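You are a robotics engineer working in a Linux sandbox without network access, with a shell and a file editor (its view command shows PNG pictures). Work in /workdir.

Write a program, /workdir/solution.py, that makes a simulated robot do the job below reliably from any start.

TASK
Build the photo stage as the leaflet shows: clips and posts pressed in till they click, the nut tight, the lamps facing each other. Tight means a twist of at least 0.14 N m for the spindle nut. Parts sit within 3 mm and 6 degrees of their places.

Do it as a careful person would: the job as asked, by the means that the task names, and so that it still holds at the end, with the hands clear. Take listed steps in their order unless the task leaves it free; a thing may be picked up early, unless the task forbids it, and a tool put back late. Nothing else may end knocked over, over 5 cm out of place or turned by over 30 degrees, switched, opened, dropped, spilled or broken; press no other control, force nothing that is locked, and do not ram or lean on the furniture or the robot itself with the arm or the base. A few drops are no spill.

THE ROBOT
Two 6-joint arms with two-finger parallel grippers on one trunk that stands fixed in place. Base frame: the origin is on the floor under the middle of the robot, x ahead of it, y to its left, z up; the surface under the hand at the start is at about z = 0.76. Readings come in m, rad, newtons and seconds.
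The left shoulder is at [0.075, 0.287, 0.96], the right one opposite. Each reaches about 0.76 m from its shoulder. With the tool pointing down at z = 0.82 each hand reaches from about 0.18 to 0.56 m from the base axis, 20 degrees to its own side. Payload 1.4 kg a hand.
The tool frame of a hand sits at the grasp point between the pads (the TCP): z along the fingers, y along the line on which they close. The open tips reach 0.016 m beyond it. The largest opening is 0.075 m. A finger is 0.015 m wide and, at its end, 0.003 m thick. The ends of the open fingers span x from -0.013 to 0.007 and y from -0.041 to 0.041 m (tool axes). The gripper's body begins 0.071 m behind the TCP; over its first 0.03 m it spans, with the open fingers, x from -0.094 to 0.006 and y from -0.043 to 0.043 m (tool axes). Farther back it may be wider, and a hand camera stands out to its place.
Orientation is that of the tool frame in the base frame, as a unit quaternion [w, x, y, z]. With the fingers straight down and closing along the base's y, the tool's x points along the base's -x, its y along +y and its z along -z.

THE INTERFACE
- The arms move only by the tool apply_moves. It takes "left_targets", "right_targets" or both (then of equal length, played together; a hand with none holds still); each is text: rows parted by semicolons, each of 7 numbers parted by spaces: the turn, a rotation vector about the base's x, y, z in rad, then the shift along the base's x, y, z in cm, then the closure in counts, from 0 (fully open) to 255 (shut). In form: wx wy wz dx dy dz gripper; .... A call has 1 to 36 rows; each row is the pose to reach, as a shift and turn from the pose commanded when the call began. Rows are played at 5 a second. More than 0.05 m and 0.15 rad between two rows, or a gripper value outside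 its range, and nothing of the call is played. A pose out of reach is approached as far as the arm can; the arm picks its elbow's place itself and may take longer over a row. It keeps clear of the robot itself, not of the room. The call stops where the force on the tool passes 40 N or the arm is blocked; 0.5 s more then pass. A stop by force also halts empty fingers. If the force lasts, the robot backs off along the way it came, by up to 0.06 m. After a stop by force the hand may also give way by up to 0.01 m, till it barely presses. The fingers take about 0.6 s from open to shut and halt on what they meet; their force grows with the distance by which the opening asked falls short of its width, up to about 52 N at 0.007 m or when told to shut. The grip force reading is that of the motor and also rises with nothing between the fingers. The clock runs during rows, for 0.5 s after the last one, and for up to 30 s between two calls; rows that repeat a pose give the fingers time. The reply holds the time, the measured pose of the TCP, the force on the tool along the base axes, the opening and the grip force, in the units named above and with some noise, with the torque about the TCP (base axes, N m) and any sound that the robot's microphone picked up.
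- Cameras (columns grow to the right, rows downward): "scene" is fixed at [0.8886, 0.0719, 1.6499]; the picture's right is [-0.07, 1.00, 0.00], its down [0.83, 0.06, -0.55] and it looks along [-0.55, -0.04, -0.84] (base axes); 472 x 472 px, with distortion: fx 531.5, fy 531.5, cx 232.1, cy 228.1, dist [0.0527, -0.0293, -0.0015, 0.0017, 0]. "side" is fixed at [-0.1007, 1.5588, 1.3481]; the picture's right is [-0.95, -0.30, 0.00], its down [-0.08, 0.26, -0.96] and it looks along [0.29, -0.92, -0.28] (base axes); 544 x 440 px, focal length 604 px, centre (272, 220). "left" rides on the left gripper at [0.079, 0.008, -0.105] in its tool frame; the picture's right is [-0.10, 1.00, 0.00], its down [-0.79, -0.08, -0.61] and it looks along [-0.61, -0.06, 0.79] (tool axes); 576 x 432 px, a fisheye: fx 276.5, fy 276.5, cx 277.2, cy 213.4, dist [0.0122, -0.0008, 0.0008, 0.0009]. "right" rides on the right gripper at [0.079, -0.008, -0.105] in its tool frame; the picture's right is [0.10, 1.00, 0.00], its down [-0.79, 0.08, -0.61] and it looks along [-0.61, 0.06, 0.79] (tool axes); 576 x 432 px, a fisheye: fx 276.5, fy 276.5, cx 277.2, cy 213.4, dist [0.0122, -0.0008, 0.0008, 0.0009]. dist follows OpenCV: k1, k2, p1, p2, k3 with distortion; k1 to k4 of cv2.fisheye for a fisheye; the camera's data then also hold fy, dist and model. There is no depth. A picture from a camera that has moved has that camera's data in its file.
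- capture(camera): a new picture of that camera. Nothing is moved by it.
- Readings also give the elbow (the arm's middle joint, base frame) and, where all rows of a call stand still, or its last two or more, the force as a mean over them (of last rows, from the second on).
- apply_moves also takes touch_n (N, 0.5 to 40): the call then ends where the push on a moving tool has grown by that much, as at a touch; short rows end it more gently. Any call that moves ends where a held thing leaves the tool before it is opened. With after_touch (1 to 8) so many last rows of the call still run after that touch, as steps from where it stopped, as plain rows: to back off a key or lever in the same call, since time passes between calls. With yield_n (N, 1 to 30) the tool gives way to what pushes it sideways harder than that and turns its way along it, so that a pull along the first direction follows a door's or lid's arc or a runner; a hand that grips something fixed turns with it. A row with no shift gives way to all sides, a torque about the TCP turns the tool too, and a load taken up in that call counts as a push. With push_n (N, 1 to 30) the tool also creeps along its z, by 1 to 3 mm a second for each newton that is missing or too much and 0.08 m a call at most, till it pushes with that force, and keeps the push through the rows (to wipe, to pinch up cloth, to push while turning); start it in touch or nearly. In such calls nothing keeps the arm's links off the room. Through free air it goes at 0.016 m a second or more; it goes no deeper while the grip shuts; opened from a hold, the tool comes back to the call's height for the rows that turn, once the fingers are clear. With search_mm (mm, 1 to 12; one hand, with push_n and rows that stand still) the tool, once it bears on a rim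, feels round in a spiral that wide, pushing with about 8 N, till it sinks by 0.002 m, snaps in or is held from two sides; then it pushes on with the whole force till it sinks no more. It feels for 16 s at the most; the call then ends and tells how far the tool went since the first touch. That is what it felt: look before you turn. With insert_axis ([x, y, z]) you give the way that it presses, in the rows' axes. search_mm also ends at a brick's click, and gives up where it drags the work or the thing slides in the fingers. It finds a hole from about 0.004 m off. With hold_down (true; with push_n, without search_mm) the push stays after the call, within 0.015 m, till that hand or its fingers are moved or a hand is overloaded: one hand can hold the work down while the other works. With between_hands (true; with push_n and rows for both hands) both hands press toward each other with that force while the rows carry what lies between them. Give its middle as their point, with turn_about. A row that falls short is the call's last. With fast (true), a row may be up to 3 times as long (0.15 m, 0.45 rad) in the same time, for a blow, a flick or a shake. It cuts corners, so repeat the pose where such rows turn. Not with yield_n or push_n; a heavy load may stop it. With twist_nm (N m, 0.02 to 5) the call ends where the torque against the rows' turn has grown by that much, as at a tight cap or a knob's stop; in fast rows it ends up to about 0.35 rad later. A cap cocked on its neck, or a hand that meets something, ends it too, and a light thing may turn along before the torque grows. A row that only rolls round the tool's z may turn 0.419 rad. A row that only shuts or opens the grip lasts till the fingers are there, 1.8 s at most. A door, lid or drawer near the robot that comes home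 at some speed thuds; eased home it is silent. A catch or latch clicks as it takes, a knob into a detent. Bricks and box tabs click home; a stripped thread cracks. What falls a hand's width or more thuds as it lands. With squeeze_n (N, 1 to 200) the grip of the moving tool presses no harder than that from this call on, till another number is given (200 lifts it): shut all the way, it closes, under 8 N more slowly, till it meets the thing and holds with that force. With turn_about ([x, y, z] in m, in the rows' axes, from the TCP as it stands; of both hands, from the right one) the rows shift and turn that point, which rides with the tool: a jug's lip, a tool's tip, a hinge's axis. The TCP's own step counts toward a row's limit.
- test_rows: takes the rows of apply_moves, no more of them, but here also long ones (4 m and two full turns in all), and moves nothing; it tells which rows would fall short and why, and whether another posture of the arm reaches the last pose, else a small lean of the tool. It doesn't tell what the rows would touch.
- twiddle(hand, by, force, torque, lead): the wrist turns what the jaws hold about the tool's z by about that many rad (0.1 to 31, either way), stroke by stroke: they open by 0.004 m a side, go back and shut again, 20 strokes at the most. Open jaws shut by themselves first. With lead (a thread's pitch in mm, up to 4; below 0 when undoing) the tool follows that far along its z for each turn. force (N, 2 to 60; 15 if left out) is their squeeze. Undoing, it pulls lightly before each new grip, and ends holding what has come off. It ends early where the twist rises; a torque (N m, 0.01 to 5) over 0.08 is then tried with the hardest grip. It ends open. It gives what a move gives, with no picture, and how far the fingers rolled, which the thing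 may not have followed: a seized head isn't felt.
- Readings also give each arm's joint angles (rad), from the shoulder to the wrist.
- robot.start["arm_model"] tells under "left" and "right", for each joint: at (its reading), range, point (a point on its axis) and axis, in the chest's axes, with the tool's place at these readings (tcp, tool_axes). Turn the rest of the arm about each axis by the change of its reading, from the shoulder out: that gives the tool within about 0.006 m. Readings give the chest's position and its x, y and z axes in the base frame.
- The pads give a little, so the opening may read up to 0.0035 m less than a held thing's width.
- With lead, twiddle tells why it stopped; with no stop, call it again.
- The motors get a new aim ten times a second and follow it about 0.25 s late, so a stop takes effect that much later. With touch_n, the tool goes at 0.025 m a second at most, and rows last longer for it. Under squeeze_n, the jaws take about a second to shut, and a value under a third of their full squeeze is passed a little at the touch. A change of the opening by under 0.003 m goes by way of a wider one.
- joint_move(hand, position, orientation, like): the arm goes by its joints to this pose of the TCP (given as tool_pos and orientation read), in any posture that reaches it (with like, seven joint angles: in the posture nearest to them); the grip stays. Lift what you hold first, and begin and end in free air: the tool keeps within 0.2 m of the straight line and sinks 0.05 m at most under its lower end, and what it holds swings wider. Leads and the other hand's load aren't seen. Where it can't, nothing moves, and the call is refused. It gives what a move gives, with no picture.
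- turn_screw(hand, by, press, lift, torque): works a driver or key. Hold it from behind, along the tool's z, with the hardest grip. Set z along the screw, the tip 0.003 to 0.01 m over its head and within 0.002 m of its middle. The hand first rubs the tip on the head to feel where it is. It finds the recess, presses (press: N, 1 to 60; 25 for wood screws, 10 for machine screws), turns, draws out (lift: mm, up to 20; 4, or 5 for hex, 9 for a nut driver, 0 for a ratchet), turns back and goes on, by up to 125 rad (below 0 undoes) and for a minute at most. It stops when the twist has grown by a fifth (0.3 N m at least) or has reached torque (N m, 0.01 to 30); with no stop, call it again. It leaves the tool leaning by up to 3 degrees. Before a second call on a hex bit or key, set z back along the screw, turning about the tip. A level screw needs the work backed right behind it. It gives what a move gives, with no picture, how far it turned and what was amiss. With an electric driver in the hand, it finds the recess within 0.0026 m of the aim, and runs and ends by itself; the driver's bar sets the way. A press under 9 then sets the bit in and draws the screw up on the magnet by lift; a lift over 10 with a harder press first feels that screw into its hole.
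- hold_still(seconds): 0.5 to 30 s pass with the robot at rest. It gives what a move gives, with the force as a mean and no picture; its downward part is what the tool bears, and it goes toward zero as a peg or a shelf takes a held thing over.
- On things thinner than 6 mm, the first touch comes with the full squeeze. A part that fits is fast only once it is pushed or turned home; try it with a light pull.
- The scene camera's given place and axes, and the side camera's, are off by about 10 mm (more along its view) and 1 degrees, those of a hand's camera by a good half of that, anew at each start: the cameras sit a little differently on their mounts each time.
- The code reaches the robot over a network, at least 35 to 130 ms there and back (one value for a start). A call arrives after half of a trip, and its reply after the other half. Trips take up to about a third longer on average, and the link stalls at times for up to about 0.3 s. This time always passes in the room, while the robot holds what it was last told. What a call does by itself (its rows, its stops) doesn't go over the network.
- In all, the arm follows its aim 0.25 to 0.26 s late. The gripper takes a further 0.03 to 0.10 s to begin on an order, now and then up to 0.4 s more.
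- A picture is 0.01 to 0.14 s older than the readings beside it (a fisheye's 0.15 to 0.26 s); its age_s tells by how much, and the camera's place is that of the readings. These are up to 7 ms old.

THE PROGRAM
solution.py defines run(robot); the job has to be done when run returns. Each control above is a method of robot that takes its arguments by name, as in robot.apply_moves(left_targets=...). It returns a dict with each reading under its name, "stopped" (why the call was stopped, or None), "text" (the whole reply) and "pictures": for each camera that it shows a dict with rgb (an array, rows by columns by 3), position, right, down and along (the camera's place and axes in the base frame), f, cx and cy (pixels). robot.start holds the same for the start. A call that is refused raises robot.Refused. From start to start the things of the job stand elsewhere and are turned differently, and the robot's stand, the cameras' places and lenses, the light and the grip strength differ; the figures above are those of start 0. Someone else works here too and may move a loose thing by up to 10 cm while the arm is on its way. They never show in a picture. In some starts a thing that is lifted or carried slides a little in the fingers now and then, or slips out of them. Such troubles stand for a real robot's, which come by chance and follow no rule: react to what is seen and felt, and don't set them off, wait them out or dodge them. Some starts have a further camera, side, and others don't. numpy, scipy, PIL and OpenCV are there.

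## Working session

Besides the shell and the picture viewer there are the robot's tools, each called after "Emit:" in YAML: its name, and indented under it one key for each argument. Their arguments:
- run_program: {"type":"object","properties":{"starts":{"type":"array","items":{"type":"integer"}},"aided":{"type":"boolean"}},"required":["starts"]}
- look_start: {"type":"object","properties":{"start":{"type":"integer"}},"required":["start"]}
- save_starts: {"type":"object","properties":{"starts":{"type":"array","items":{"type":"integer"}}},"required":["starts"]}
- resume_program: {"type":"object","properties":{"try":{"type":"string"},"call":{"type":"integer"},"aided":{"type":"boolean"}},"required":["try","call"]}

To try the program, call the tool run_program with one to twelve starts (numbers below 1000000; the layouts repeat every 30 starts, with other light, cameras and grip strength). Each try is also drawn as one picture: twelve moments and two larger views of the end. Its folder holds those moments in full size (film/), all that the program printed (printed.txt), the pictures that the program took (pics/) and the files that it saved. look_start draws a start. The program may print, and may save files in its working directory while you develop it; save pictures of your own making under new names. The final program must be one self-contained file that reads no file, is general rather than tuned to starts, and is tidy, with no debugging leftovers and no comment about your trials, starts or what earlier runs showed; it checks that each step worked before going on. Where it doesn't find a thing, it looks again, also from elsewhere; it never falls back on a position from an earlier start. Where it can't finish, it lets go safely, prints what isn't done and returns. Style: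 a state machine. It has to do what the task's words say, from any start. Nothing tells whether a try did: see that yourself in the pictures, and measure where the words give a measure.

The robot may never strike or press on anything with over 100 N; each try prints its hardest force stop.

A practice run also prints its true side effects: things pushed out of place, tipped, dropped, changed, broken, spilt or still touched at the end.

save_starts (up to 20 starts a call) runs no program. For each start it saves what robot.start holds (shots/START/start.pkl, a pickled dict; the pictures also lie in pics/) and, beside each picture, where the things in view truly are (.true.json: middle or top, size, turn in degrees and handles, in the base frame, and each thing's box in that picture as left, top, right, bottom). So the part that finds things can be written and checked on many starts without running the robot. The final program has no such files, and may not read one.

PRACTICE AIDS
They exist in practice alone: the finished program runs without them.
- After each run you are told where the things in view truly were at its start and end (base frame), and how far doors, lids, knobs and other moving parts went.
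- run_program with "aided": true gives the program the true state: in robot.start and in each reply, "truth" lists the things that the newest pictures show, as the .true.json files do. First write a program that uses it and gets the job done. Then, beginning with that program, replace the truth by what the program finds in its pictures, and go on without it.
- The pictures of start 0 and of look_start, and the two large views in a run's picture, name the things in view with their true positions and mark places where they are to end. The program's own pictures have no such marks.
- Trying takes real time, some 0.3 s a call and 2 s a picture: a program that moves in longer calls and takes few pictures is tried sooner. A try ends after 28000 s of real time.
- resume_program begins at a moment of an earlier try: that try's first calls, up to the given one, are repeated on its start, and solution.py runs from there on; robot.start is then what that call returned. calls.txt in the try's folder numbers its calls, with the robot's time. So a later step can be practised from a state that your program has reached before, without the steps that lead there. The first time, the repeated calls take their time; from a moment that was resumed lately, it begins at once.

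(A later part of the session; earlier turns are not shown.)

```bash
cd /workdir; cat src/job.py src/body.py
```

```text
# ---------------------------------------------------------------- the state machine

MOST_TROUBLES, MOST_MOVES = 8, 40


class Job(NutFitter):
    """Each state does one piece of the work and gives the next state; after a trouble the work goes on at "again"."""

    def __init__(self, robot):
        super().__init__(robot)
        self.steps = leaflet_steps()
        self.things = [self.world.add(step.name) for step in self.steps]
        self.step, self.plan, self.hand, self.again = None, None, None, self.calibrating
        self.uncalibrated, self.troubles, self.shaken = list(HANDS), 0, False
        self.unchecked = [step for step in self.steps if step.name in ('plinth', 'lamp', 'orange', 'blue', 'backdrop')]

    def run(self):
        state = self.starting
        while state:
            try:
                state = state()
            except (Trouble, self.robot.Refused) as trouble:
                state = self.troubled(state, trouble)
        undone = [step.title for step in self.steps if not step.done]
        print('not done: ' + ', '.join(undone) if undone else 'the photo stage is built')

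    def troubled(self, state, trouble):
        print('%s: %s' % (self.step.title if self.step else 'looking round', trouble))
        counter = self.step or self
        counter.troubles += 1
        self.shaken |= isinstance(trouble, Bumped) and self.board.found
        thing = self.step and self.step.thing
        if thing and thing.parent is None and counter.troubles % 2 == 0:
            thing.found = False
        if thing and not thing.found and not self.step.done:
            self.again = self.planning
        if thing and thing.parent in HANDS:
            self.again = self.setting_aside if counter.troubles == 4 and len(thing.kind.rests) > 1 else self.planning
        if state == self.leaving:
            return None
        if state == self.giving_up:
            return self.leaving
        return self.giving_up if counter.troubles > MOST_TROUBLES else self.retreating

    def starting(self):
        for arm in self.arms.values():
            arm.anchor()
        for hand in HANDS:
            self.calibrate_mount(hand)
        return self.calibrating

    def calibrating(self):
        while self.uncalibrated:
            self.calibrate(self.uncalibrated[0])
            self.uncalibrated.pop(0)
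        self.review()
        return self.surveying

    def surveying(self):
        self.again = self.surveying
        views = [view for view, _ in self.shots]
        self.find_board(views)
        self.find_all(views, scatter=0.02 * self.troubles)
        if not all(thing.found for thing in self.things):
            self.find_all(views, leniency=0.9, scatter=0.06)
        self.shots = []
        return self.choosing

    def choosing(self):
        self.step = next((step for step in self.steps if not step.done), None)
        if self.step is None:
            return self.checking
        if self.step.thing and self.step.thing.parent is self.host(self.step):
            self.hand = None
            return self.verifying
        if self.step.thing is None:
            twins = [step for step in self.steps if step.name == self.step.name]
            things = [thing for thing in self.things if thing.name == self.step.name]
            if len(twins) > 1:
                things = min(things, things[::-1], key=lambda order: sum(map(self.bother, twins, order)))
            for step, thing in zip(twins, things):
                step.thing = thing
        return self.planning

    def bother(self, step, thing):
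        """What it would cost to bring one of two like parts to a seat."""
        planner = Planner(self.world, thing, self.board)
        found = thing.found and planner.direct(planner.starts(), self.goal(step), step)
        return found[0].cost + found[1].cost if found else 20

    def planning(self):
        step, thing, self.again = self.step, self.step.thing, self.planning
        step.moves += 1
        if step.moves > MOST_MOVES:
            return self.giving_up
        if not thing.found:
            return self.seeking
        held = thing.parent in HANDS
        self.plan = Planner(self.world, thing, self.board, step.troubles).plan(
            self.goal(step), step, self.present_grasp(thing) if held else None)
        if not held:
            return self.shoving if self.plan.way == 'shove' else self.taking
        return {'seat': self.seating, 'board': self.setting_down, 'air': self.handing_over,
                'aside': self.setting_aside}[self.plan.way]

    def seeking(self):
        self.seek(self.step.thing, self.goal(self.step))
        far, _ = gap(self.world.pose(self.step.thing), self.goal(self.step))
        if far > 0.003 or self.step.fix == 'screw':
            return self.planning
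        self.step.turned = nearest_turn(self.step.thing.kind, self.step.seat,
                                        inv(self.world.pose(self.host(self.step))) @ self.world.pose(self.step.thing))
        self.world.put(self.step.thing, self.host(self.step), self.step.place, spread(0.8, 10, 0.3, 1.5))
        return self.pressing if self.step.fix == 'click' else self.verifying

    def taking(self):
        if self.grip(self.step.thing, self.plan.take):
            self.lift(self.plan.take.hand, LIFT)
        return self.planning

    def shoving(self):
        self.shove(self.step.thing, self.plan.take, self.plan.then)
        return self.planning

    def setting_down(self):
        self.put_down(self.step.thing, self.plan.then.pose)
        return self.planning

    def setting_aside(self):
        self.again = self.planning
        self.set_aside(self.step.thing)
        self.step.thing.found = False
        return self.planning

    def handing_over(self):
        self.hand_over(self.step.thing, self.plan.then)
        return self.planning

    def seating(self):
        step, self.hand = self.step, self.step.thing.parent
        step.turned = inv(self.world.pose(self.host(step))) @ self.plan.then.pose
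        self.insert(step)
        self.again = {'screw': self.tightening, 'click': self.pressing, None: self.verifying}[step.fix]
        if step.fix == 'click' and self.arms[self.hand].clicked():
            self.again = self.finishing
        self.release(step)
        return self.again

    def tightening(self):
        step = self.step
        self.hand = self.tighten(step)
        self.world.put(step.thing, self.base, step.seat, spread(0.5, 1, 0.3, 3))
        if self.examine(step, [self.look(self.hand)]) and self.height(step) > 0.004:
            raise Trouble('the nut binds before it is down')
        return self.finishing

    def pressing(self):
        step, self.again = self.step, self.pressing
        if self.press_top(step):
            return self.finishing
        if step.troubles == 0:
            raise Trouble('no click was heard')
        return self.verifying

    def verifying(self):
        step, self.again = self.step, self.verifying
        thing, hands = step.thing, [self.hand] if self.hand else []
        if not self.examine(step, map(self.look, hands)) or self.fault(step):
            self.world.loosen(thing, spread(0.5, 1, 0.2, 1))
            place = self.world.pose(thing)[:3, 3]
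            if not self.examine(step, self.survey(place + self.chance.uniform(-0.07, 0.07, (2, 3)) * [1, 1, 0])):
                self.again = self.planning
                raise self.lost(thing, 'is not in its seat')
        return {None: self.finishing, 'turn': self.turning, 'place': self.planning}[self.fault(step)]

    def turning(self):
        self.step.moves += 1
        if self.step.moves > MOST_MOVES:
            return self.giving_up
        self.hand = self.set_right(self.step)
        return self.verifying

    def finishing(self):
        """Notes a part as seated; only a lamp's turn and the backdrop's place stay as they were seen."""
        step = self.step
        if step.name not in ('lamp', 'backdrop'):
            self.world.put(step.thing, self.host(step), step.place, spread(0.4, 0.5, 0.2, 0.3))
        step.done = True
        if step.host and step.host.name == 'lamp' and self.fault(step.host):
            step.host.done, self.step = False, step.host
            return self.turning
        return self.choosing

    def checking(self):
        """A last look at the parts that sit loosely; one that is amiss is done again."""
        self.again = self.checking
        views = self.survey(apply(self.base.T, [(-0.06, 0.08, 0), (-0.06, -0.08, 0)])) if self.unchecked else []
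        for step in list(self.unchecked):
            self.unchecked.remove(step)
            self.world.loosen(step.thing, spread(0.3, 1.0 * (step.name == 'lamp'), 0.2, 0.5))
            step.done = self.examine(step, views) and not self.fault(step)
        return self.leaving if all(step.done for step in self.steps) else self.choosing

    def retreating(self):
        """Takes the hands off what they may touch."""
        for hand, arm in self.arms.items():
            if arm.grip and not self.load(hand):
                arm.open_to(min(OPENING, arm.width + 0.012))
            if self.world.tool(hand)[2, 3] < 0.92 and Room(self.world, hand).clearance(arm.q, arm.width) < 0.025:
                self.lift(hand, LIFT)
        return self.regaining if self.shaken else self.again

    def regaining(self):
        """After a bump, looks at what a hand holds and where the base is; if that has moved, so may all else."""
        self.shaken, before = False, self.base.T
        for hand in filter(self.load, HANDS):
            self.look_at_load(self.look(hand), self.load(hand))
        self.world.loosen(self.base, spread(0, 5, 15, 0))
        self.find_base(min(HANDS, key=lambda hand: bool(self.load(hand))))
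        self.shots = []
        if gap(self.base.T, before)[0] > 0.008:
            for thing in self.things:
                thing.found &= thing.parent is not None
            self.find_all()
        return self.again

    def giving_up(self):
        for hand in HANDS:
            if self.load(hand):
                self.set_aside(self.load(hand))
        self.retreating()
        return self.leaving

    def leaving(self):
        for hand in HANDS:
            self.park(hand)
        return None


def run(robot):
    Job(robot).run()


# ---------------------------------------------------------------- moving and looking

class Lost(Trouble):
    """A part is not where it was thought to be."""


class Bumped(Trouble):
    """A hand has met something on its way."""


def park_pose(hand):
    return tool_pose([0.28, 0.47 * SIDE[hand], 1.05], 0.6 * SIDE[hand], 0.4)


class Body:
    """The robot with what it knows: free moves, exact moves and pictures."""

    def __init__(self, robot):
        self.robot = robot
        self.arms = {hand: Arm(robot, hand) for hand in HANDS}
        for hand in HANDS:
            self.arms[hand].mate = self.arms[OTHER[hand]]
        self.world = World(self.arms)
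        self.chance = np.random.default_rng(0)
        self.berth = 0.025

    def load(self, hand):
        return next((t for t in self.world.things if t.found and t.parent == hand), None)

    def lost(self, thing, how):
        """Forgets a thing but for where it was last, and gives the trouble to raise."""
        self.world.put(thing, None, self.world.pose(thing), spread(30, 30, 50, 50))
        thing.found = False
        return Lost('the %s %s' % (thing.name, how))

    def check_hold(self, hand):
        if self.load(hand) and self.arms[hand].width < EMPTY:
            raise self.lost(self.load(hand), 'has left the %s hand' % hand)

    def joints_for(self, hand, T):
        q = self.world.joints_for(hand, T)
        if leeway(q) < -0.04:
            raise Trouble('out of reach of the %s hand' % hand)
        return q

    def travel(self, hand, q, width=None, polite=True):
        """Goes to joint angles by a free way, and opens to a width: at the end, if there is little room at the start.
        Politely, the other hand first makes room."""
        arm, room = self.arms[hand], Room(self.world, hand)
        early = width and room.clearance(arm.q, width) > min(0.015, room.clearance(arm.q, arm.width) - 0.001)
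        if polite:
            self.make_room(hand, [q])
        for _ in range(3):
            goals = self.way_to(hand, q, max(arm.width, width if early else 0), polite)
            done = arm.follow(goals, counts(width) if early else None)
            self.world.age()
            self.check_hold(hand)
            if done:
                self.check_arrival(hand, goals)
                break
            self.back_off(hand)
        if gap(forward(hand, arm.q), forward(hand, q))[0] > 0.025:
            raise Trouble('the %s hand was stopped on its way' % hand)
        if width and not early:
            arm.open_to(width)

    def way_to(self, hand, q, width, polite):
        """The joint angles, row by row, of a free way that slows down at its corners."""
        start = self.arms[hand].q
        way = Room(self.world, hand).route(start, q, width, self.berth)
        if way is None and polite:
            self.park(OTHER[hand])
            way = Room(self.world, hand).route(start, q, width, self.berth)
        if way is None:
            raise Trouble('no free way for the %s hand' % hand)
        goals = []
        for a, b in zip(way, way[1:]):
            n = int(np.abs((b - a) * [0.5, 0.5, 0.45, 0.25, 0.2, 0.2]).max() / 0.026) + 2
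            goals += [a + (b - a) * (0.5 - 0.5 * np.cos(np.pi * (i + 1) / n)) for i in range(n)]
        return goals

    def check_arrival(self, hand, goals):
        """Takes any strain off an arm that has gone through these goals; if it was held up, it goes back along them."""
        arm = self.arms[hand]
        if np.abs(arm.strain).max() < 0.02:
            return
        force = np.linalg.norm(arm.reply[hand + '_wrist_force'])
        arm.ease()
        away = np.array([np.dot(gap(forward(hand, q), forward(hand, arm.q)), (1, 0.1)) for q in goals])
        if force > 7 or away[-1] > 0.02:
            back = [goals[k] for k in range(away.argmin(), -1, -1) if away[k] < 0.07]
            arm.follow([arm.q] + back)
            self.berth = min(self.berth + 0.01, 0.045)
            raise Bumped('the %s hand has met something on its way' % hand)

    def back_off(self, hand):
        """Takes a short step to where there is most room."""
        arm, room = self.arms[hand], Room(self.world, hand)
        steps = [q for q in arm.q + 0.07 * (self.chance.normal(0, 1, (80, 6)) + 0.5 * RAISE) if leeway(q) > 0]
        margin = min(room.clearance(arm.q, arm.width), 0.01) - 0.001
        for q in sorted(steps, key=lambda q: -room.clearance(q, arm.width, far=0.1))[:5]:
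            if room.all_along(arm.q, q, lambda q: room.clearance(q, arm.width) >= margin):
                arm.follow(list(np.linspace(arm.q, q, 5)[1:]))
                break

    def travel_to(self, hand, T, width=None, polite=True):
        self.travel(hand, self.joints_for(hand, T), width, polite)

    def travel_over(self, hand, T, least):
        """Goes to some way over a pose, and by a little more where the arm is long enough."""
        heights = [h for h in least + np.array([0.018, 0.012, 0.006])
                   if leeway(self.world.joints_for(hand, shifted(T, h * UP))) > 0.03]
        self.travel_to(hand, shifted(T, max(heights, default=least) * UP))

    def park(self, hand):
        if gap(self.world.tool(hand), park_pose(hand))[0] > 0.05:
            self.travel_to(hand, park_pose(hand), polite=False)

    def make_room(self, hand, postures):
        """Parks the other hand if it is near any of these postures."""
        room = Room(self.world, hand)
        if any(arms_gap(room.balls(hand, q, self.world.rough_tool(hand, q), OPENING, room.load), room.other) < 0.035
               for q in postures):
            self.park(OTHER[hand])

    def glide(self, hand, T, step=0.012):
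        """Moves a tool along a straight line."""
        start = self.world.tool(hand)
        far, turn = gap(start, T)
        n = int(max(far / step, turn / 0.06)) + 2
        done = self.arms[hand].follow([self.joints_for(hand, between(start, T, 0.5 - 0.5 * np.cos(np.pi * (i + 1) / n)))
                                       for i in range(n)])
        self.world.age()
        self.check_hold(hand)
        return done

    def reach(self, hand, T, within=0.0018):
        """Glides to a pose, and aims beyond it by a miss that keeps coming back; gives the miss that is left."""
        beyond = miss = np.zeros(3)
        for _ in range(5):
            self.glide(hand, shifted(T, beyond), 0.008)
            last, miss = miss, self.miss(hand, T, (0, 0, 0.008))[3:]
            if np.linalg.norm(miss) < within or np.abs(self.arms[hand].strain * STIFFNESS).max() > 2.0:
                break
            if unit(last) @ unit(miss) > 0.6:
                beyond = np.clip(beyond + 0.8 * miss, -0.006, 0.006)
        return np.linalg.norm(miss)

    def touch_down(self, hand, T):
        """Lowers a hand to T, where it or its load is to meet what lies under it."""
        for beyond in (0.002, 0.005):
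            self.glide(hand, shifted(T, -beyond * UP), 0.006)
            if self.miss(hand, T, (0, 0, 0.012))[5] > -0.0008:
                break

    def lift(self, hand, height):
        """Raises a tool straight up, by less where the arm is too short."""
        T = self.world.tool(hand)
        for h in np.arange(height, 0.004, -0.005):
            if leeway(self.world.joints_for(hand, shifted(T, h * UP))) > -0.02:
                return self.glide(hand, shifted(T, h * UP), 0.009)
        return self.dip(hand, -height)

    def miss(self, hand, T, point):
        """The nudge that would take a tool to the pose T, about a point that rides with it."""
        return offset(T @ pose(None, point), self.world.tool(hand) @ pose(None, point))

    def slopes(self, hand, point, q=None):
        q = (self.arms[hand].q if q is None else q) + self.world.errors[hand][OFFSETS]
        return jacobian(hand, q, apply(forward(hand, q), point))

    def foresee(self, hand, T, point):
        """The miss and the slopes that there will be once the shoulder has dipped a point to its height in T."""
        world, q = self.world, self.arms[hand].q.copy()
        start = inv(world.rough_tool(hand, q)) @ world.tool(hand) @ pose(None, point)
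        for _ in range(3):
            e, J = offset(T @ pose(None, point), world.rough_tool(hand, q) @ start), self.slopes(hand, point, q)
            q[1] += e[5] / J[5, 1]
        return e, J

    def line_up(self, hand, T, point, within, turn_matters=True):
        """Sets the other joints so that a dip of the shoulder brings the tool to T; gives the miss that is left."""
        arm = self.arms[hand]
        weights = 1 / np.array([0.025, 0.025, 0.012 if turn_matters else 0.2, within, within, within])
        arm.ease()
        for attempt in range(10):
            e, J = self.foresee(hand, T, point)
            if np.linalg.norm(e * weights) < 1.1 + 0.08 * attempt or attempt == 9:
                break
            choices = []
            for joints in itertools.product((0, 1), (1,), (0, 1), (0, 1), (0, 1), (0, 1)):
                k, dq = np.flatnonzero(joints), np.zeros(6)
                dq[k] = np.linalg.lstsq((J * weights[:, None])[:, k], e * weights, rcond=None)[0]
                cost = np.linalg.norm((J @ dq - e) * weights) + np.dot(joints, [0.7, 0, 1.0, 0.25, 0.15, 0.1])
                choices += [(cost, dq, np.array(joints, bool) & (np.arange(6) != 1))] if len(k) > 1 else []
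            _, dq, joints = min(choices, key=lambda choice: choice[0])
            sinks = -(J[5] * joints) @ dq
            if sinks > 0.002 and -self.miss(hand, T, point)[5] - sinks < 0.009:
                arm.dip(sinks / J[5, 1], 0.01)
            arm.swing(arm.q + dq, joints)
            self.check_hold(hand)
        self.world.age()
        return np.linalg.norm(e[3:])

    def dip(self, hand, depth, point=(0, 0, 0)):
        """Lowers a point on the shoulder's arc (or raises it, for a depth below zero)."""
        lever = -self.slopes(hand, point)[5, 1]
        done = self.arms[hand].dip(depth / lever, 0.003 / lever)
        self.check_hold(hand)
        return done

    def push(self, hand, point, force, travel=0.0, wiggle=0.0, rows=5):
        """Presses a point down with a force and along some way, while the wrist may wiggle it."""
        arm, J, T = self.arms[hand], self.slopes(hand, point), self.world.tool(hand)
        ends = [self.world.joints_for(hand, shifted(T, -d * UP)) for d in (0, max(travel, 0.001))]
        way = np.zeros(6) if ends[0] is None or ends[1] is None else (ends[1] - ends[0]) / max(travel, 0.001)
        ahead, back = arm.band(arm.q)
        goal = arm.q + np.where(way > 0, ahead, -back) * np.minimum(np.abs(way), 1) - J[5] * force / STIFFNESS
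        aims = []
        for i in range(1, rows + 1):
            phase, fade = i * np.pi / 3, min(1, i / 2, (rows - i) / 3)
            shake = wiggle * fade * np.array([0, 0, 0, 0.02 * np.cos(phase), 0.016 * np.sin(phase), 0.016 * np.cos(phase / 2)])
            aims.append(arm.aim + (goal - arm.aim) * min(1, i / 3) + way * travel * min(1, i / (rows - 1)) + shake)
        done = arm.send(aims)
        self.check_hold(hand)
        return done

    def look(self, hand):
        """A picture from a hand at rest, with where its camera and both hands were."""
        arm = self.arms[hand]
        for _ in range(4):
            before = arm.q
            arm.rest(1)
            if np.abs(arm.q - before).max() < 0.0025:
                break
        self.world.age()
        self.check_hold(hand)
        view = View(self.robot.capture(camera=hand)['pictures'][hand])
        view.hand = hand
        self.place(view)
        return view

    def place(self, view):
        view.cam, view.hands = self.world.camera(view.hand), self.world.bodies()[:2]
        view.free = uncovered(view)
```

```bash
cd /workdir; cat src/fitter.py src/skills.py src/seats.py
```

```text
# ---------------------------------------------------------------- fitting parts into their seats

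# how far aside (mm) a part is set down at each try, and before which tries it is looked at
PECKS = ((0, 0), (0, 0), (1.5, 0), (-1.5, 0), (0, 1.5), (0, -1.5), (0, 0), (2, 2), (-2, -2), (2, -2), (-2, 2))
LOOKS = (0, 1, 6)


class Fitter(Handler):
    """Brings held parts into their seats, and looks how they sit."""

    def __init__(self, robot):
        super().__init__(robot)
        self.swerve = {'left': 0.0003, 'right': 0.0009}

    def host(self, step):
        return step.host.thing if step.host else self.base

    def goal(self, step):
        return self.world.pose(self.host(step)) @ step.seat

    def height(self, step):
        """How far a part is above its seat."""
        return (inv(self.goal(step)) @ self.world.pose(step.thing))[2, 3]

    def tool_at(self, step, height):
        """The pose of the tool at which the held part is at some height over its seat."""
        return shifted(self.world.pose(self.host(step)) @ step.turned, height * UP) @ inv(step.thing.T)

    def hover_pose(self, step):
        """The pose from which a dip of the shoulder brings the held part to the mouth of its seat."""
        hand = step.thing.parent
        q = self.joints_for(hand, self.tool_at(step, step.entry))
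        up = q + np.eye(6)[1] * step.hover / jacobian(hand, q)[5, 1]
        return self.world.rough_tool(hand, up) @ inv(self.world.rough_tool(hand, q)) @ self.tool_at(step, step.entry)

    def sight_stage(self, view, step):
        seen = self.observe(view, self.base, spread(0.05, 3, 4, 0.2))
        for mark in step.marks:
            self.observe(view, mark.thing, spread(0.3, 8, 0.2, 0.3) if mark.name == 'lamp' else None)
        return seen

    def sight(self, step, hands):
        """Looks at a held part and its seat; where the base doesn't show, it is looked for."""
        thing, seen, held = step.thing, False, step.thing.T
        for hand in hands:
            view = self.look(hand)
            self.look_at_load(view, thing)
            seen |= self.sight_stage(view, step)
        if gap(thing.T, held)[1] > 0.2 and self.height(step) > step.entry / 2:
            raise Trouble('the %s has swung round in the fingers' % step.title)
        if not seen and len(hands) > 1:
            self.world.loosen(self.base, spread(0, 15, 50, 0))
            self.lift(thing.parent, 0.06)
            self.find_base(OTHER[thing.parent])
            raise Trouble('the base was not where it had been')

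    def watch(self, hand, step):
        """Brings a camera to see a held part and its seat from another side than the holder's camera does."""
        world, holder, thing = self.world, OTHER[hand], step.thing
        point = self.goal(step)[:3, 3] + step.entry * UP
        room, own = Room(world, hand), unit(world.camera(holder)[:3, 3] - point)
        marks = np.concatenate([apply(world.pose(thing), thing.kind.skin[::len(thing.kind.skin) // 20 + 1]),
                                point + self.chance.normal(0, 0.004, (12, 3)) * [1, 1, 0]])
        hiding = [(finger_solids(round(self.arms[holder].width * 1000)), world.tool(holder))] + self.standing()
        views = []
        for q, T in viewpoints(world, hand, point + 0.01 * UP, 0.14, 0.4, self.chance, 1500, (-0.3, 1.1), 0.5):
            eye, over = (T @ MOUNTS[hand])[:3, 3], np.abs(apply(inv(self.board.T), T[:3, 3])[:2]) < (0.17, 0.32)
            way, far = unit(eye - point), np.linalg.norm(eye - point)
            if T[2, 3] > (0.84 if over.all() else 0.92):
                views.append((6 * far + abs(way @ own) + way[2] + 0.1 * np.abs(q - self.arms[hand].q).sum(), q, eye))
        best = None
        for cost, q, eye in sorted(views, key=lambda view: view[0])[:400]:
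            if best and cost > best[0]:
                break
            if room.clearance(q, OPENING, far=0.035) > 0.03:
                rays, far = unit(marks - eye), np.linalg.norm(marks - eye, axis=1)
                along = np.clip(rays @ (room.other[:, :3] - eye).T, 0, far[:, None])
                aside = np.linalg.norm(eye + along[..., None] * rays[:, None] - room.other[:, :3], axis=-1)
                cost += 3 * np.mean((cast(hiding, eye, rays)[0] < far - 0.012) | (aside < room.other[:, 3]).any(1))
                best = (cost, q) if not best or cost < best[0] else best
        if best is None or room.route(self.arms[hand].q, best[1], OPENING, self.berth) is None:
            return False
        self.travel(hand, best[1], OPENING, polite=False)
        return True

    def check_room(self, step):
        """Makes sure that the hand, as it now holds the part, can bring it all the way home."""
        hand = step.thing.parent
        room = Room(self.world, hand, [step.thing], False)
        for height in (step.entry, 0.006 if self.grasp.flat else 0.0025):
            T = self.tool_at(step, height)
            if room.clearance(self.joints_for(hand, T), self.grasp.width, T) < -0.001:
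                raise Trouble('the %s has slid too far in the fingers' % step.title)

    def insert(self, step):
        """Lines a held part up with its seat by two cameras, and tries until it has gone in."""
        world, thing = self.world, step.thing
        hand, arm = thing.parent, self.arms[thing.parent]
        world.loosen(self.base, spread(0, 0.2, 0.4, 0))
        self.make_room(hand, [self.joints_for(hand, T) for T in (self.hover_pose(step), self.tool_at(step, 0))])
        self.travel_over(hand, self.hover_pose(step), 0.008)
        arm.ease()
        self.sight(step, [hand])
        self.glide(hand, self.hover_pose(step))
        hands = [hand] + [OTHER[hand]] * self.watch(OTHER[hand], step)
        misses = 0
        for attempt, aside in enumerate(PECKS):
            if attempt in LOOKS or misses:
                self.aim_at(step, (0, 0), 0.001)
                self.sight(step, hands)
                self.check_room(step)
            misses = (misses + 1) * (self.aim_at(step, aside, 0.0004) > 0.003)
            if misses > 1:
                raise Trouble('the %s cannot be lined up with its seat' % step.title)
            if misses:
                continue
            arm.heard = []
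            self.land(step, aside)
            if self.start_thread(step) if step.fix == 'screw' else self.enter(step) and self.slide_home(step):
                return self.centre(step, hands) if thing.name == 'backdrop' else None
            if abs(self.height(step) - step.entry) < 0.004 and step.fix != 'screw':
                world.note_height(thing, self.host(step), step.entry - 0.0003 - self.height(step))
            arm.ease()
            if self.height(step) < step.entry - 0.004:
                self.lift(hand, step.entry + 0.002 - self.height(step))
            self.dip(hand, self.height(step) - step.entry - step.hover, thing.T[:3, 3])
        raise Trouble('the %s does not go into its seat' % step.title)

    def mouth(self, step, aside):
        """The pose of the tool at which the held part is at the mouth of its seat, and some mm aside."""
        return shifted(self.tool_at(step, step.entry), np.r_[aside, 0] / 1000)

    def across(self, hand):
        return rz(self.arms[hand].q[0])[:, 1]

    def land(self, step, aside):
        """Dips a part onto its seat, and learns how far the arm swerves across its own plane as it does so."""
        hand, point = step.thing.parent, step.thing.T[:3, 3]
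        self.dip(hand, self.height(step) - step.entry + 0.005, point)
        miss = self.miss(hand, self.mouth(step, aside), point)[3:] @ self.across(hand)
        self.swerve[hand] = np.clip(self.swerve[hand] - 0.35 * np.clip(miss, -0.0012, 0.0012), -0.002, 0.002)

    def aim_at(self, step, aside, within):
        thing = step.thing
        hand, point = thing.parent, thing.T[:3, 3]
        T = shifted(self.mouth(step, aside), -self.swerve[hand] * self.across(hand))
        e = self.foresee(hand, T, point)[0]
        astray = abs(self.height(step) - step.entry - step.hover - 0.003) > 0.01
        if astray or np.linalg.norm(e[3:]) > 0.005 or np.linalg.norm(e[:3]) > 0.06:
            self.glide(hand, self.hover_pose(step))
        return self.line_up(hand, T, point, within, not thing.kind.round)

    def enter(self, step):
        """Wiggles a part that has met the rim; tells whether it is past it."""
        for force, wiggle in ((2, 1.5), (4, 3)):
            if self.height(step) > step.entry - 0.0045:
                self.push(step.thing.parent, step.thing.T[:3, 3], force, 0.003, wiggle, 12)
        return self.height(step) < step.entry - 0.0045

    def slide_home(self, step):
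        """Pushes a part on till it stops; gives False where it has gone past its seat, or stuck at the mouth."""
        hand, point = step.thing.parent, step.thing.T[:3, 3]
        stuck, height = 0, self.height(step)
        while stuck < 4 and not (step.fix == 'click' and self.arms[hand].clicked()):
            self.push(hand, point, (2, 4, 7, 10)[stuck], np.clip(height + 0.002, 0.002, 0.012), min(1.5 * stuck, 2.5),
                      12 if stuck else 6)
            moved, height = height - self.height(step), self.height(step)
            if height < -0.005:
                return False
            if moved < 0.0015:
                if height < 0.002 and step.fix != 'click':
                    break
                stuck += 1
        return height < step.entry - 0.007 or self.arms[hand].clicked()

    def centre(self, step, hands):
        """Slides a card along its clips to the middle, and stands it upright."""
        hand = step.thing.parent
        for _ in range(4):
            self.arms[hand].ease()
            self.sight(step, hands)
            along, across, _ = self.goal(step)[:3, :3].T
            turn, miss = self.miss(hand, self.tool_at(step, 0), step.thing.T[:3, 3]).reshape(2, 3)
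            if abs(miss @ along) < 0.001 and abs(turn @ along) < 0.013:
                break
            self.reach(hand, shifted(self.tool_at(step, 0.0005), -(miss @ across) * across), 0.0008)
        if self.height(step) > 0.0012:
            self.dip(hand, self.height(step) + 0.001, step.thing.T[:3, 3])

    def release(self, step):
        self.let_go(step.thing, self.host(step), step.place, spread(0.8, 2.5, 0.3, 1.5))

    def press_top(self, step):
        """Presses on a part's top with the fingertips, harder and harder; tells whether it has clicked."""
        world, thing = self.world, step.thing
        planner = Planner(world, thing, self.board)
        options = planner.options(planner.alike(world.pose(thing)), 0.03, pokes_of(thing.kind))
        if not options:
            return False
        hand, poke = options[0].hand, options[0].grasp.turned(inv(world.pose(thing)) @ options[0].pose)
        arm, tip = self.arms[hand], apply(inv(poke.T), poke.point)
        self.make_room(hand, [self.joints_for(hand, options[0].pose @ options[0].grasp.T)])
        self.travel_to(hand, shifted(world.pose(thing) @ poke.T, 0.025 * UP), 0.04)
        view = self.look(hand)
        self.sight_stage(view, step)
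        self.observe(view, thing)
        arm.open_to(poke.width)
        self.reach(hand, shifted(world.pose(thing) @ poke.T, 0.008 * UP), 0.001)
        arm.heard = []
        for force, travel in ((3, 0.008), (8, 0.002), (13, 0.002), (18, 0.002)):
            if not arm.clicked() and self.miss(hand, world.pose(thing) @ poke.T, tip)[5] < 0.006:
                self.push(hand, tip, force, travel, 0.0, 6)
        arm.ease()
        self.lift(hand, 0.03)
        return arm.clicked()

    def set_right(self, step):
        """Turns a lamp on its post, or stands a leaning card upright; gives the hand that went to do it."""
        thing = step.thing
        planner = Planner(self.world, thing, self.board, step.troubles)
        options = planner.starts()
        if not options:
            raise Trouble('the %s is out of reach' % step.title)
        if self.grip(thing, options[0]):
            self.reach(thing.parent, self.tool_at(step, 0), 0.001)
            self.release(step)
            step.rightings += 1
        return options[0].hand

    def examine(self, step, views):
        """Takes in a seated part from pictures; tells whether any showed it."""
        seen = False
        for view in views:
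            self.sight_stage(view, step)
            seen |= self.observe(view, step.thing, spread(2, 8, 3 if step.name == 'backdrop' else 0.5, 6))
        return seen

    def fault(self, step):
        """What is amiss with a seated part: 'place', 'turn' or None."""
        kind, P = step.thing.kind, self.world.pose(step.thing)
        seat = nearest_turn(kind, self.goal(step), P)
        e, aside = offset(P, seat), np.linalg.norm((apply(P, kind.middle) - apply(seat, kind.middle))[:2])
        if e[5] > 0.0027 or np.linalg.norm(e[3:5]) > 0.0023 or np.linalg.norm(e[:2]) > 0.08:
            return 'place'
        if step.name == 'backdrop':
            return 'turn' if aside > (0.0021 if step.rightings < 3 else 0.0029) else None
        return 'place' if aside > 0.0029 else 'turn' if step.name == 'lamp' and abs(e[2]) > 0.05 else None


# ---------------------------------------------------------------- the nut

NOTCH = 0.05
# how far (rad) the wrist's roll is held back beyond its friction: 0.001 stands for 0.01 N m
SNUG, ENOUGH, TIGHT = 0.021, 0.023, 0.031
# how far (rad) the nut surely runs free on its thread, and how far it is turned at the most
FREE_RUN, LONGEST_RUN = 35, 80


class NutFitter(Fitter):
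    """Starts the nut on its thread, runs it down stroke by stroke, and tightens it."""

    def __init__(self, robot):
        super().__init__(robot)
        self.run_down = 0.0

    def arcs(self, hand, P, G, width, yaws):
        """The runs of yaws, clockwise, through which a hand can turn the nut at P with the grasp G."""
        room = Room(self.world, hand, [t for t in self.world.things if t.name in ('nut', 'platter')], False)

        def free(yaw):
            T = P @ pose(rz(yaw)) @ G
            q, over = (self.world.joints_for(hand, shifted(T, h * UP), False) for h in (0, 0.03))
            return leeway(q) > 0.07 and leeway(over) > 0.01 and room.clearance(q, width, T, 0.01) > 0.008

        return [list(run) for ok, run in itertools.groupby(yaws, free) if ok]

    def circle(self, hand, P, G, yaws, sink=0.0):
        return [self.joints_for(hand, shifted(P, -sink * i / len(yaws) * UP) @ pose(rz(yaw)) @ G) for i, yaw in enumerate(yaws)]

    def start_thread(self, step):
        """Turns the nut, which lies on the spindle, and tries with a light pull whether the thread has caught."""
        world, nut = self.world, step.thing
        hand, arm, G = nut.parent, self.arms[nut.parent], inv(nut.T)
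        self.push(hand, nut.T[:3, 3], 3, 0.002, 1.2, 9)
        arm.ease()
        P = world.pose(nut)
        arcs = self.arcs(hand, P, G, self.grasp.width, np.arange(0, -2.05, -0.1))
        if abs(self.height(step) - step.entry) > 0.006 or not arcs or arcs[0][0] < 0:
            return False
        goals = self.circle(hand, P, G, arcs[0], 0.0015)
        self.make_room(hand, goals)
        arm.send(arm.lead(goals))
        arm.ease()
        height = self.height(step)
        self.dip(hand, -0.009, nut.T[:3, 3])
        self.run_down = -arcs[0][-1]
        return self.height(step) < height + 0.005

    def best_stroke(self, step):
        """The hand, the grasp and the yaws of the longest stroke."""
        strokes = []
        for hand, grasp in itertools.product(HANDS, grasps_of('nut')):
            if -0.1 < grasp.T[0, 2] < 0.5:
                G = shifted(grasp.T, 0.003 * UP)
                strokes += [(hand, G, arc) for arc in self.arcs(hand, self.goal(step), G, 0.046, np.arange(6.3, -6.3, -0.1))]
        if not strokes:
            raise Trouble('the spindle is out of reach')
        hand, G, arc = max(strokes, key=lambda stroke: min(len(stroke[2]), 40) - 25 * stroke[1][0, 2] ** 2)
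        return hand, G, np.arange(arc[0], max(arc[-1], arc[0] - 4.2), -NOTCH)

    def held_back(self, arm):
        return arm.q[5] - arm.aim[5] - arm.band(arm.q)[1, 5]

    def pinch(self, hand, P, G, force):
        """Shuts the fingers on the nut: higher where they meet the platter's hub, lower where they meet nothing."""
        arm = self.arms[hand]
        for _ in range(4):
            self.reach(hand, P @ G)
            arm.shut(force)
            if 0.02 < arm.width < 0.03:
                return P
            P = shifted(P, (0.002 if arm.width > 0.025 else -0.003) * UP)
            arm.open_to(0.046)
        raise Trouble('the fingers did not get the nut')

    def stroke(self, hand, P, G, yaws):
        """Grips the nut and turns it till the arc ends or the twist has risen; gives the turn and the last twist.
        While it should run free, the grip is so light that it slips rather than turn the base."""
        arm, free = self.arms[hand], int((FREE_RUN - self.run_down) / NOTCH)
        P = self.pinch(hand, P, pose(rz(yaws[0])) @ G, 14 if free > 0 else GRIP_FORCE)
        goals, k, twist = self.circle(hand, P, G, yaws, 0.0006), 0, 0.0
        while k < min(len(goals) - 1, free if free > 0 else 99) and twist < SNUG:
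            k, last = min(min(k + 36, free) if free > 0 else k + 3, len(goals) - 1), k
            aims = arm.lead(goals[k:last:-2][::-1])
            arm.send(aims + aims[-1:])
            twist = self.held_back(arm)
        if twist >= SNUG and free <= 0:
            rate = (goals[k] - goals[k - 1]) / NOTCH
            for _ in range(8):
                if twist < TIGHT:
                    arm.send([arm.aim + rate * 0.025 * s for s in (0.5, 1, 1)])
                    twist = self.held_back(arm)
        arm.ease()
        arm.open_to(0.046)
        self.run_down += k * NOTCH
        return k * NOTCH, twist

    def tighten(self, step):
        """Turns the nut until two grips in a row find it tight; gives the hand that did it."""
        hand, G, yaws = self.best_stroke(step)
        world, arm, tight = self.world, self.arms[hand], 0
        self.park(OTHER[hand])
        self.travel_to(hand, shifted(self.goal(step), 0.03 * UP) @ pose(rz(yaws[0])) @ G, 0.046)
        for count in range(40):
            if count % 4 == 0 or tight:
                world.loosen(self.base, spread(0, 2 if tight else 0.3, 1.0, 0))
                self.sight_stage(self.look(hand), step)
            careful = self.run_down > FREE_RUN - NOTCH
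            P = shifted(self.goal(step), np.interp(self.run_down, (0, FREE_RUN), (0.006, 0.001)) * UP)
            turn, twist = self.stroke(hand, P, G, yaws)
            tight = (careful and twist >= ENOUGH) * (1 + tight * (turn < 0.5))
            if tight == 2 or self.run_down > LONGEST_RUN:
                break
            back = yaws[:round(turn / NOTCH) + 1:2][::-1]
            arm.follow(self.circle(hand, shifted(P, 0.007 * UP), G, back))
        self.lift(hand, LIFT)
        world.loosen(self.base, spread(0, 3, 2, 0))
        if tight < 2:
            raise Trouble('the nut does not get tight')
        return hand


# ---------------------------------------------------------------- handling parts

GRIP_FORCE = 40
SLIDE = np.diag(np.r_[np.radians([0.7, 4, 0.7]), 0.003, 0.0003, 0.003] ** 2)


def nearest_turn(kind, P, wanted):
    """The pose that looks the same as P and is nearest to a wanted one."""
    if not kind.round:
        return min((P @ turn for turn in kind.turns), key=lambda T: gap(T, wanted)[1])
    M = (inv(P) @ wanted)[:3, :3]
    return P @ pose(rz(np.arctan2(M[1, 0] - M[0, 1], M[0, 0] + M[1, 1])))


class Handler(Finder):
    """Takes parts, passes them on and puts them down."""

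    def present_grasp(self, thing):
        return Grasp(inv(thing.T), self.grasp.point, self.grasp.width, self.grasp.cost, self.grasp.flat, self.grasp.rough)

    def close_on(self, thing, hand, grasp):
        """Shuts the fingers, which square the part up and centre it; if they have it, notes it as held."""
        world, arm = self.world, self.arms[hand]
        T = inv(world.tool(hand)) @ world.pose(thing)
        arm.shut(GRIP_FORCE / 2 if grasp.rough else GRIP_FORCE)
        under, over = (0.5 * grasp.width, 0.004) if grasp.rough else (0.005, 0.002)
        if not max(grasp.width - under, EMPTY) < arm.width < grasp.width + over:
            return False
        R = rot(np.cross(T[:3, :3] @ grasp.T[:3, 1], [0, 1, 0])) @ T[:3, :3]
        cov = np.diag(np.r_[np.radians([1, 2, 1]), 0.0012, 0.0004, 0.0012] ** 2)
        world.put(thing, hand, pose(R, apply(T, grasp.point) * [1, 0, 1] - R @ grasp.point), about(cov, -R @ grasp.point))
        self.grasp = grasp
        return True

    def inspect(self, view, thing):
        """Takes in a thing from a close picture before it is grasped."""
        if thing.parent is None:
            self.world.loosen(thing, spread(0.4, 2, 1.5, 0.4))
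        if not self.observe(view, thing, spread(2, 7, 5, 1)):
            raise self.lost(thing, 'is not where it was')

    def grip(self, thing, option):
        """Goes over a part, looks, and closes on it; gives False where the look calls for another grasp."""
        world, hand, arm = self.world, option.hand, self.arms[option.hand]
        grasp = option.grasp.turned(inv(world.pose(thing)) @ option.pose)
        before = world.pose(thing)
        self.make_room(hand, [self.joints_for(hand, before @ grasp.T)])
        q = self.joints_for(hand, shifted(before @ grasp.T, LIFT * UP))
        self.travel(hand, q, OPENING if Room(world, hand, other=False).clearance(q, OPENING) > 0.008 else grasp.opening)
        self.inspect(self.look(hand), thing)
        grasp = grasp.turned(inv(world.pose(thing)) @ nearest_turn(thing.kind, world.pose(thing), before))
        T = world.pose(thing) @ grasp.T
        far, turn = gap(T, option.pose @ option.grasp.T)
        if far > 0.007 or turn > 0.12:
            return False
        arm.open_to(grasp.opening)
        there = self.reach(hand, shifted(T, 0.006 * UP) if grasp.flat else T) < 0.006
        if there and grasp.flat:
            self.touch_down(hand, T)
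        if not (there and self.close_on(thing, hand, grasp)):
            arm.open_to(grasp.opening)
            world.loosen(thing, spread(2, 5, 3, 1))
            raise Trouble('the %s hand did not get the %s' % (hand, thing.name))
        return True

    def look_at_load(self, view, thing):
        """Takes in a held part, which may have slid in the fingers or swung round between them."""
        held, pivot = thing.T, apply(thing.T, self.grasp.point)
        swings = [pose(ry(a), pivot - ry(a) @ pivot) @ held for a in np.radians([-45, -30, -15, 15, 30, 45])]
        best, swung = 1.2 * self.world.match(view, thing, move=4 * self.slide(thing)).score + 0.02, held
        for thing.T in swings:
            match = self.world.match(view, thing, move=self.slide(thing))
            if match.quality > 0.6 and match.count > 40 and match.score > best:
                best, swung = match.score, thing.T
        thing.T = swung
        self.world.loosen(thing, self.slide(thing) / (16 if swung is held else 1))
        return self.observe(view, thing, 4 * self.slide(thing))

    def slide(self, thing):
        return about(SLIDE, -thing.T[:3, :3] @ self.grasp.point)

    def let_go(self, thing, parent, T, cov):
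        hand = thing.parent
        self.arms[hand].ease()
        self.arms[hand].open_to(self.grasp.opening)
        self.world.put(thing, parent, T, cov)
        self.lift(hand, LIFT)

    def put_down(self, thing, P):
        """Sets a held part down; a roughly held one has turned in the fingers, and has to be looked for anew."""
        world, hand = self.world, thing.parent
        self.make_room(hand, [self.joints_for(hand, P @ inv(thing.T))])
        self.travel_over(hand, P @ inv(thing.T), 0.022)
        if not self.grasp.rough:
            self.look_at_load(self.look(hand), thing)
        if self.reach(hand, shifted(P, 0.007 * UP) @ inv(thing.T), 0.003) > 0.009:
            raise Trouble('something lies where the %s was to be put down' % thing.name)
        self.touch_down(hand, P @ inv(thing.T))
        self.let_go(thing, None, pose(P[:3, :3], np.r_[world.pose(thing)[:2, 3], P[2, 3]]), spread(0.5, 3, 2, 0.5))
        thing.found = not self.grasp.rough

    def set_aside(self, thing):
        """Puts a held part down just as it is held, on a free place if one is in reach."""
        world, hand, P = self.world, thing.parent, self.world.pose(thing)
        foot = np.r_[apply(P, thing.kind.middle)[:2], apply(P, thing.kind.skin)[:, 2].min()]
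        for spot in Planner(world, thing, self.board).spots():
            if leeway(world.joints_for(hand, shifted(P, spot - foot) @ inv(thing.T))) > 0.03:
                return self.put_down(thing, shifted(P, spot - foot))
        for _ in range(12):
            height = world.tool(hand)[2, 3]
            self.push(hand, (0, 0, 0), 2, 0.012)
            if world.tool(hand)[2, 3] > height - 0.004:
                break
        self.let_go(thing, None, world.pose(thing), spread(10, 10, 10, 10))

    def shove(self, thing, start, end):
        """Shoves a part nearer with the shut fingertips; it then has to be looked for anew."""
        world, hand = self.world, start.hand
        T, way = start.pose @ start.grasp.T, end.pose[:3, 3] - start.pose[:3, 3]
        self.make_room(hand, [self.joints_for(hand, T)])
        self.travel_to(hand, shifted(T, LIFT * UP), 0.04)
        self.inspect(self.look(hand), thing)
        T = shifted(T, apply(world.pose(thing), thing.kind.middle) - apply(start.pose, thing.kind.middle))
        self.arms[hand].open_to(0.0)
        if self.reach(hand, T) < 0.006:
            self.glide(hand, shifted(T, way), 0.004)
            self.glide(hand, shifted(T, 0.9 * way))
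        self.lift(hand, LIFT)
        thing.T, thing.found = end.pose, False

    def hand_over(self, thing, option):
        world, giver, taker, grasp = self.world, thing.parent, option.hand, option.grasp
        self.travel_to(giver, option.pose @ inv(thing.T))
        self.look_at_load(self.look(giver), thing)
        self.travel_to(taker, backed(world.pose(thing) @ grasp.T, 0.045), grasp.opening, polite=False)
        seen = self.look_at_load(self.look(taker), thing)
        self.reach(taker, backed(world.pose(thing) @ grasp.T, 0.036))
        seen |= self.look_at_load(self.look(taker), thing)
        T, given = world.pose(thing) @ grasp.T, self.grasp
        if not (seen and self.reach(taker, T, 0.0015) < 0.004 and self.close_on(thing, taker, grasp)):
            self.arms[taker].open_to(grasp.opening)
            self.glide(taker, backed(T, 0.05))
            raise Trouble('the %s hand did not get the %s' % (taker, thing.name))
        self.arms[giver].open_to(given.opening)
        self.glide(giver, backed(world.tool(giver), 0.04))
        self.check_hold(taker)


# ---------------------------------------------------------------- the job, as the leaflet shows it

class Step:
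    """A part and its seat: the step whose part carries it (else the base), its pose there (mm, degrees),
    how far it slides in, from how high over that it is lined up, how it is made fast, and what is to be seen beside it."""

    def __init__(self, title, name, host, point, yaw, entry, hover=14, fix=None, marks=()):
        self.title, self.name, self.host, self.fix, self.marks = title, name, host, fix, marks
        self.seat = self.turned = pose(rz(np.radians(yaw)), np.array(point) / 1000)
        self.entry, self.hover, self.rise = entry / 1000, hover / 1000, (entry + hover + 10) / 1000
        self.thing, self.done, self.troubles, self.moves, self.rightings = None, False, 0, 0, 0

    @property
    def place(self):
        """The pose of the seated part; a round one counts as not turned."""
        return self.seat if KINDS[self.name].round else self.turned


def leaflet_steps():
    ring = Step('bearing ring', 'ring', None, SPINDLE + (0,), 0, 36.6)
    platter = Step('platter', 'platter', None, SPINDLE + (10,), 0, 26.6)
    nut = Step('spindle nut', 'nut', None, SPINDLE + (27,), 0, 7.5, 16, fix='screw', marks=[platter])
    plinth = Step('plinth', 'plinth', None, SPINDLE + (15,), 0, 12, 24, marks=[platter])
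    clips = [Step(side + ' clip', 'clip', None, at + (-11,), 90, 11, fix='click') for side, at in zip(HANDS, CLIP_SOCKETS)]
    posts = [Step(side + ' post', 'post', None, at + (-13,), 0, 13, fix='click') for side, at in zip(HANDS, POST_SOCKETS)]
    lamps = [Step(side + ' lamp', 'lamp', post, (0, 0, 73.3), -90 * SIDE[side], 11.7, marks=[post])
             for side, post in zip(HANDS, posts)]
    filters = [Step(name + ' filter', name, lamp, (13.6, 0, 2.9), 0, 33.1, marks=[lamp])
               for name, lamp in zip(('orange', 'blue'), lamps)]
    backdrop = Step('backdrop', 'backdrop', None, (CLIP_SOCKETS[0][0], 0, 5.8), 90, 17.2, marks=clips)
    return [ring, platter, nut, plinth] + clips + posts + lamps + filters + [backdrop]
```

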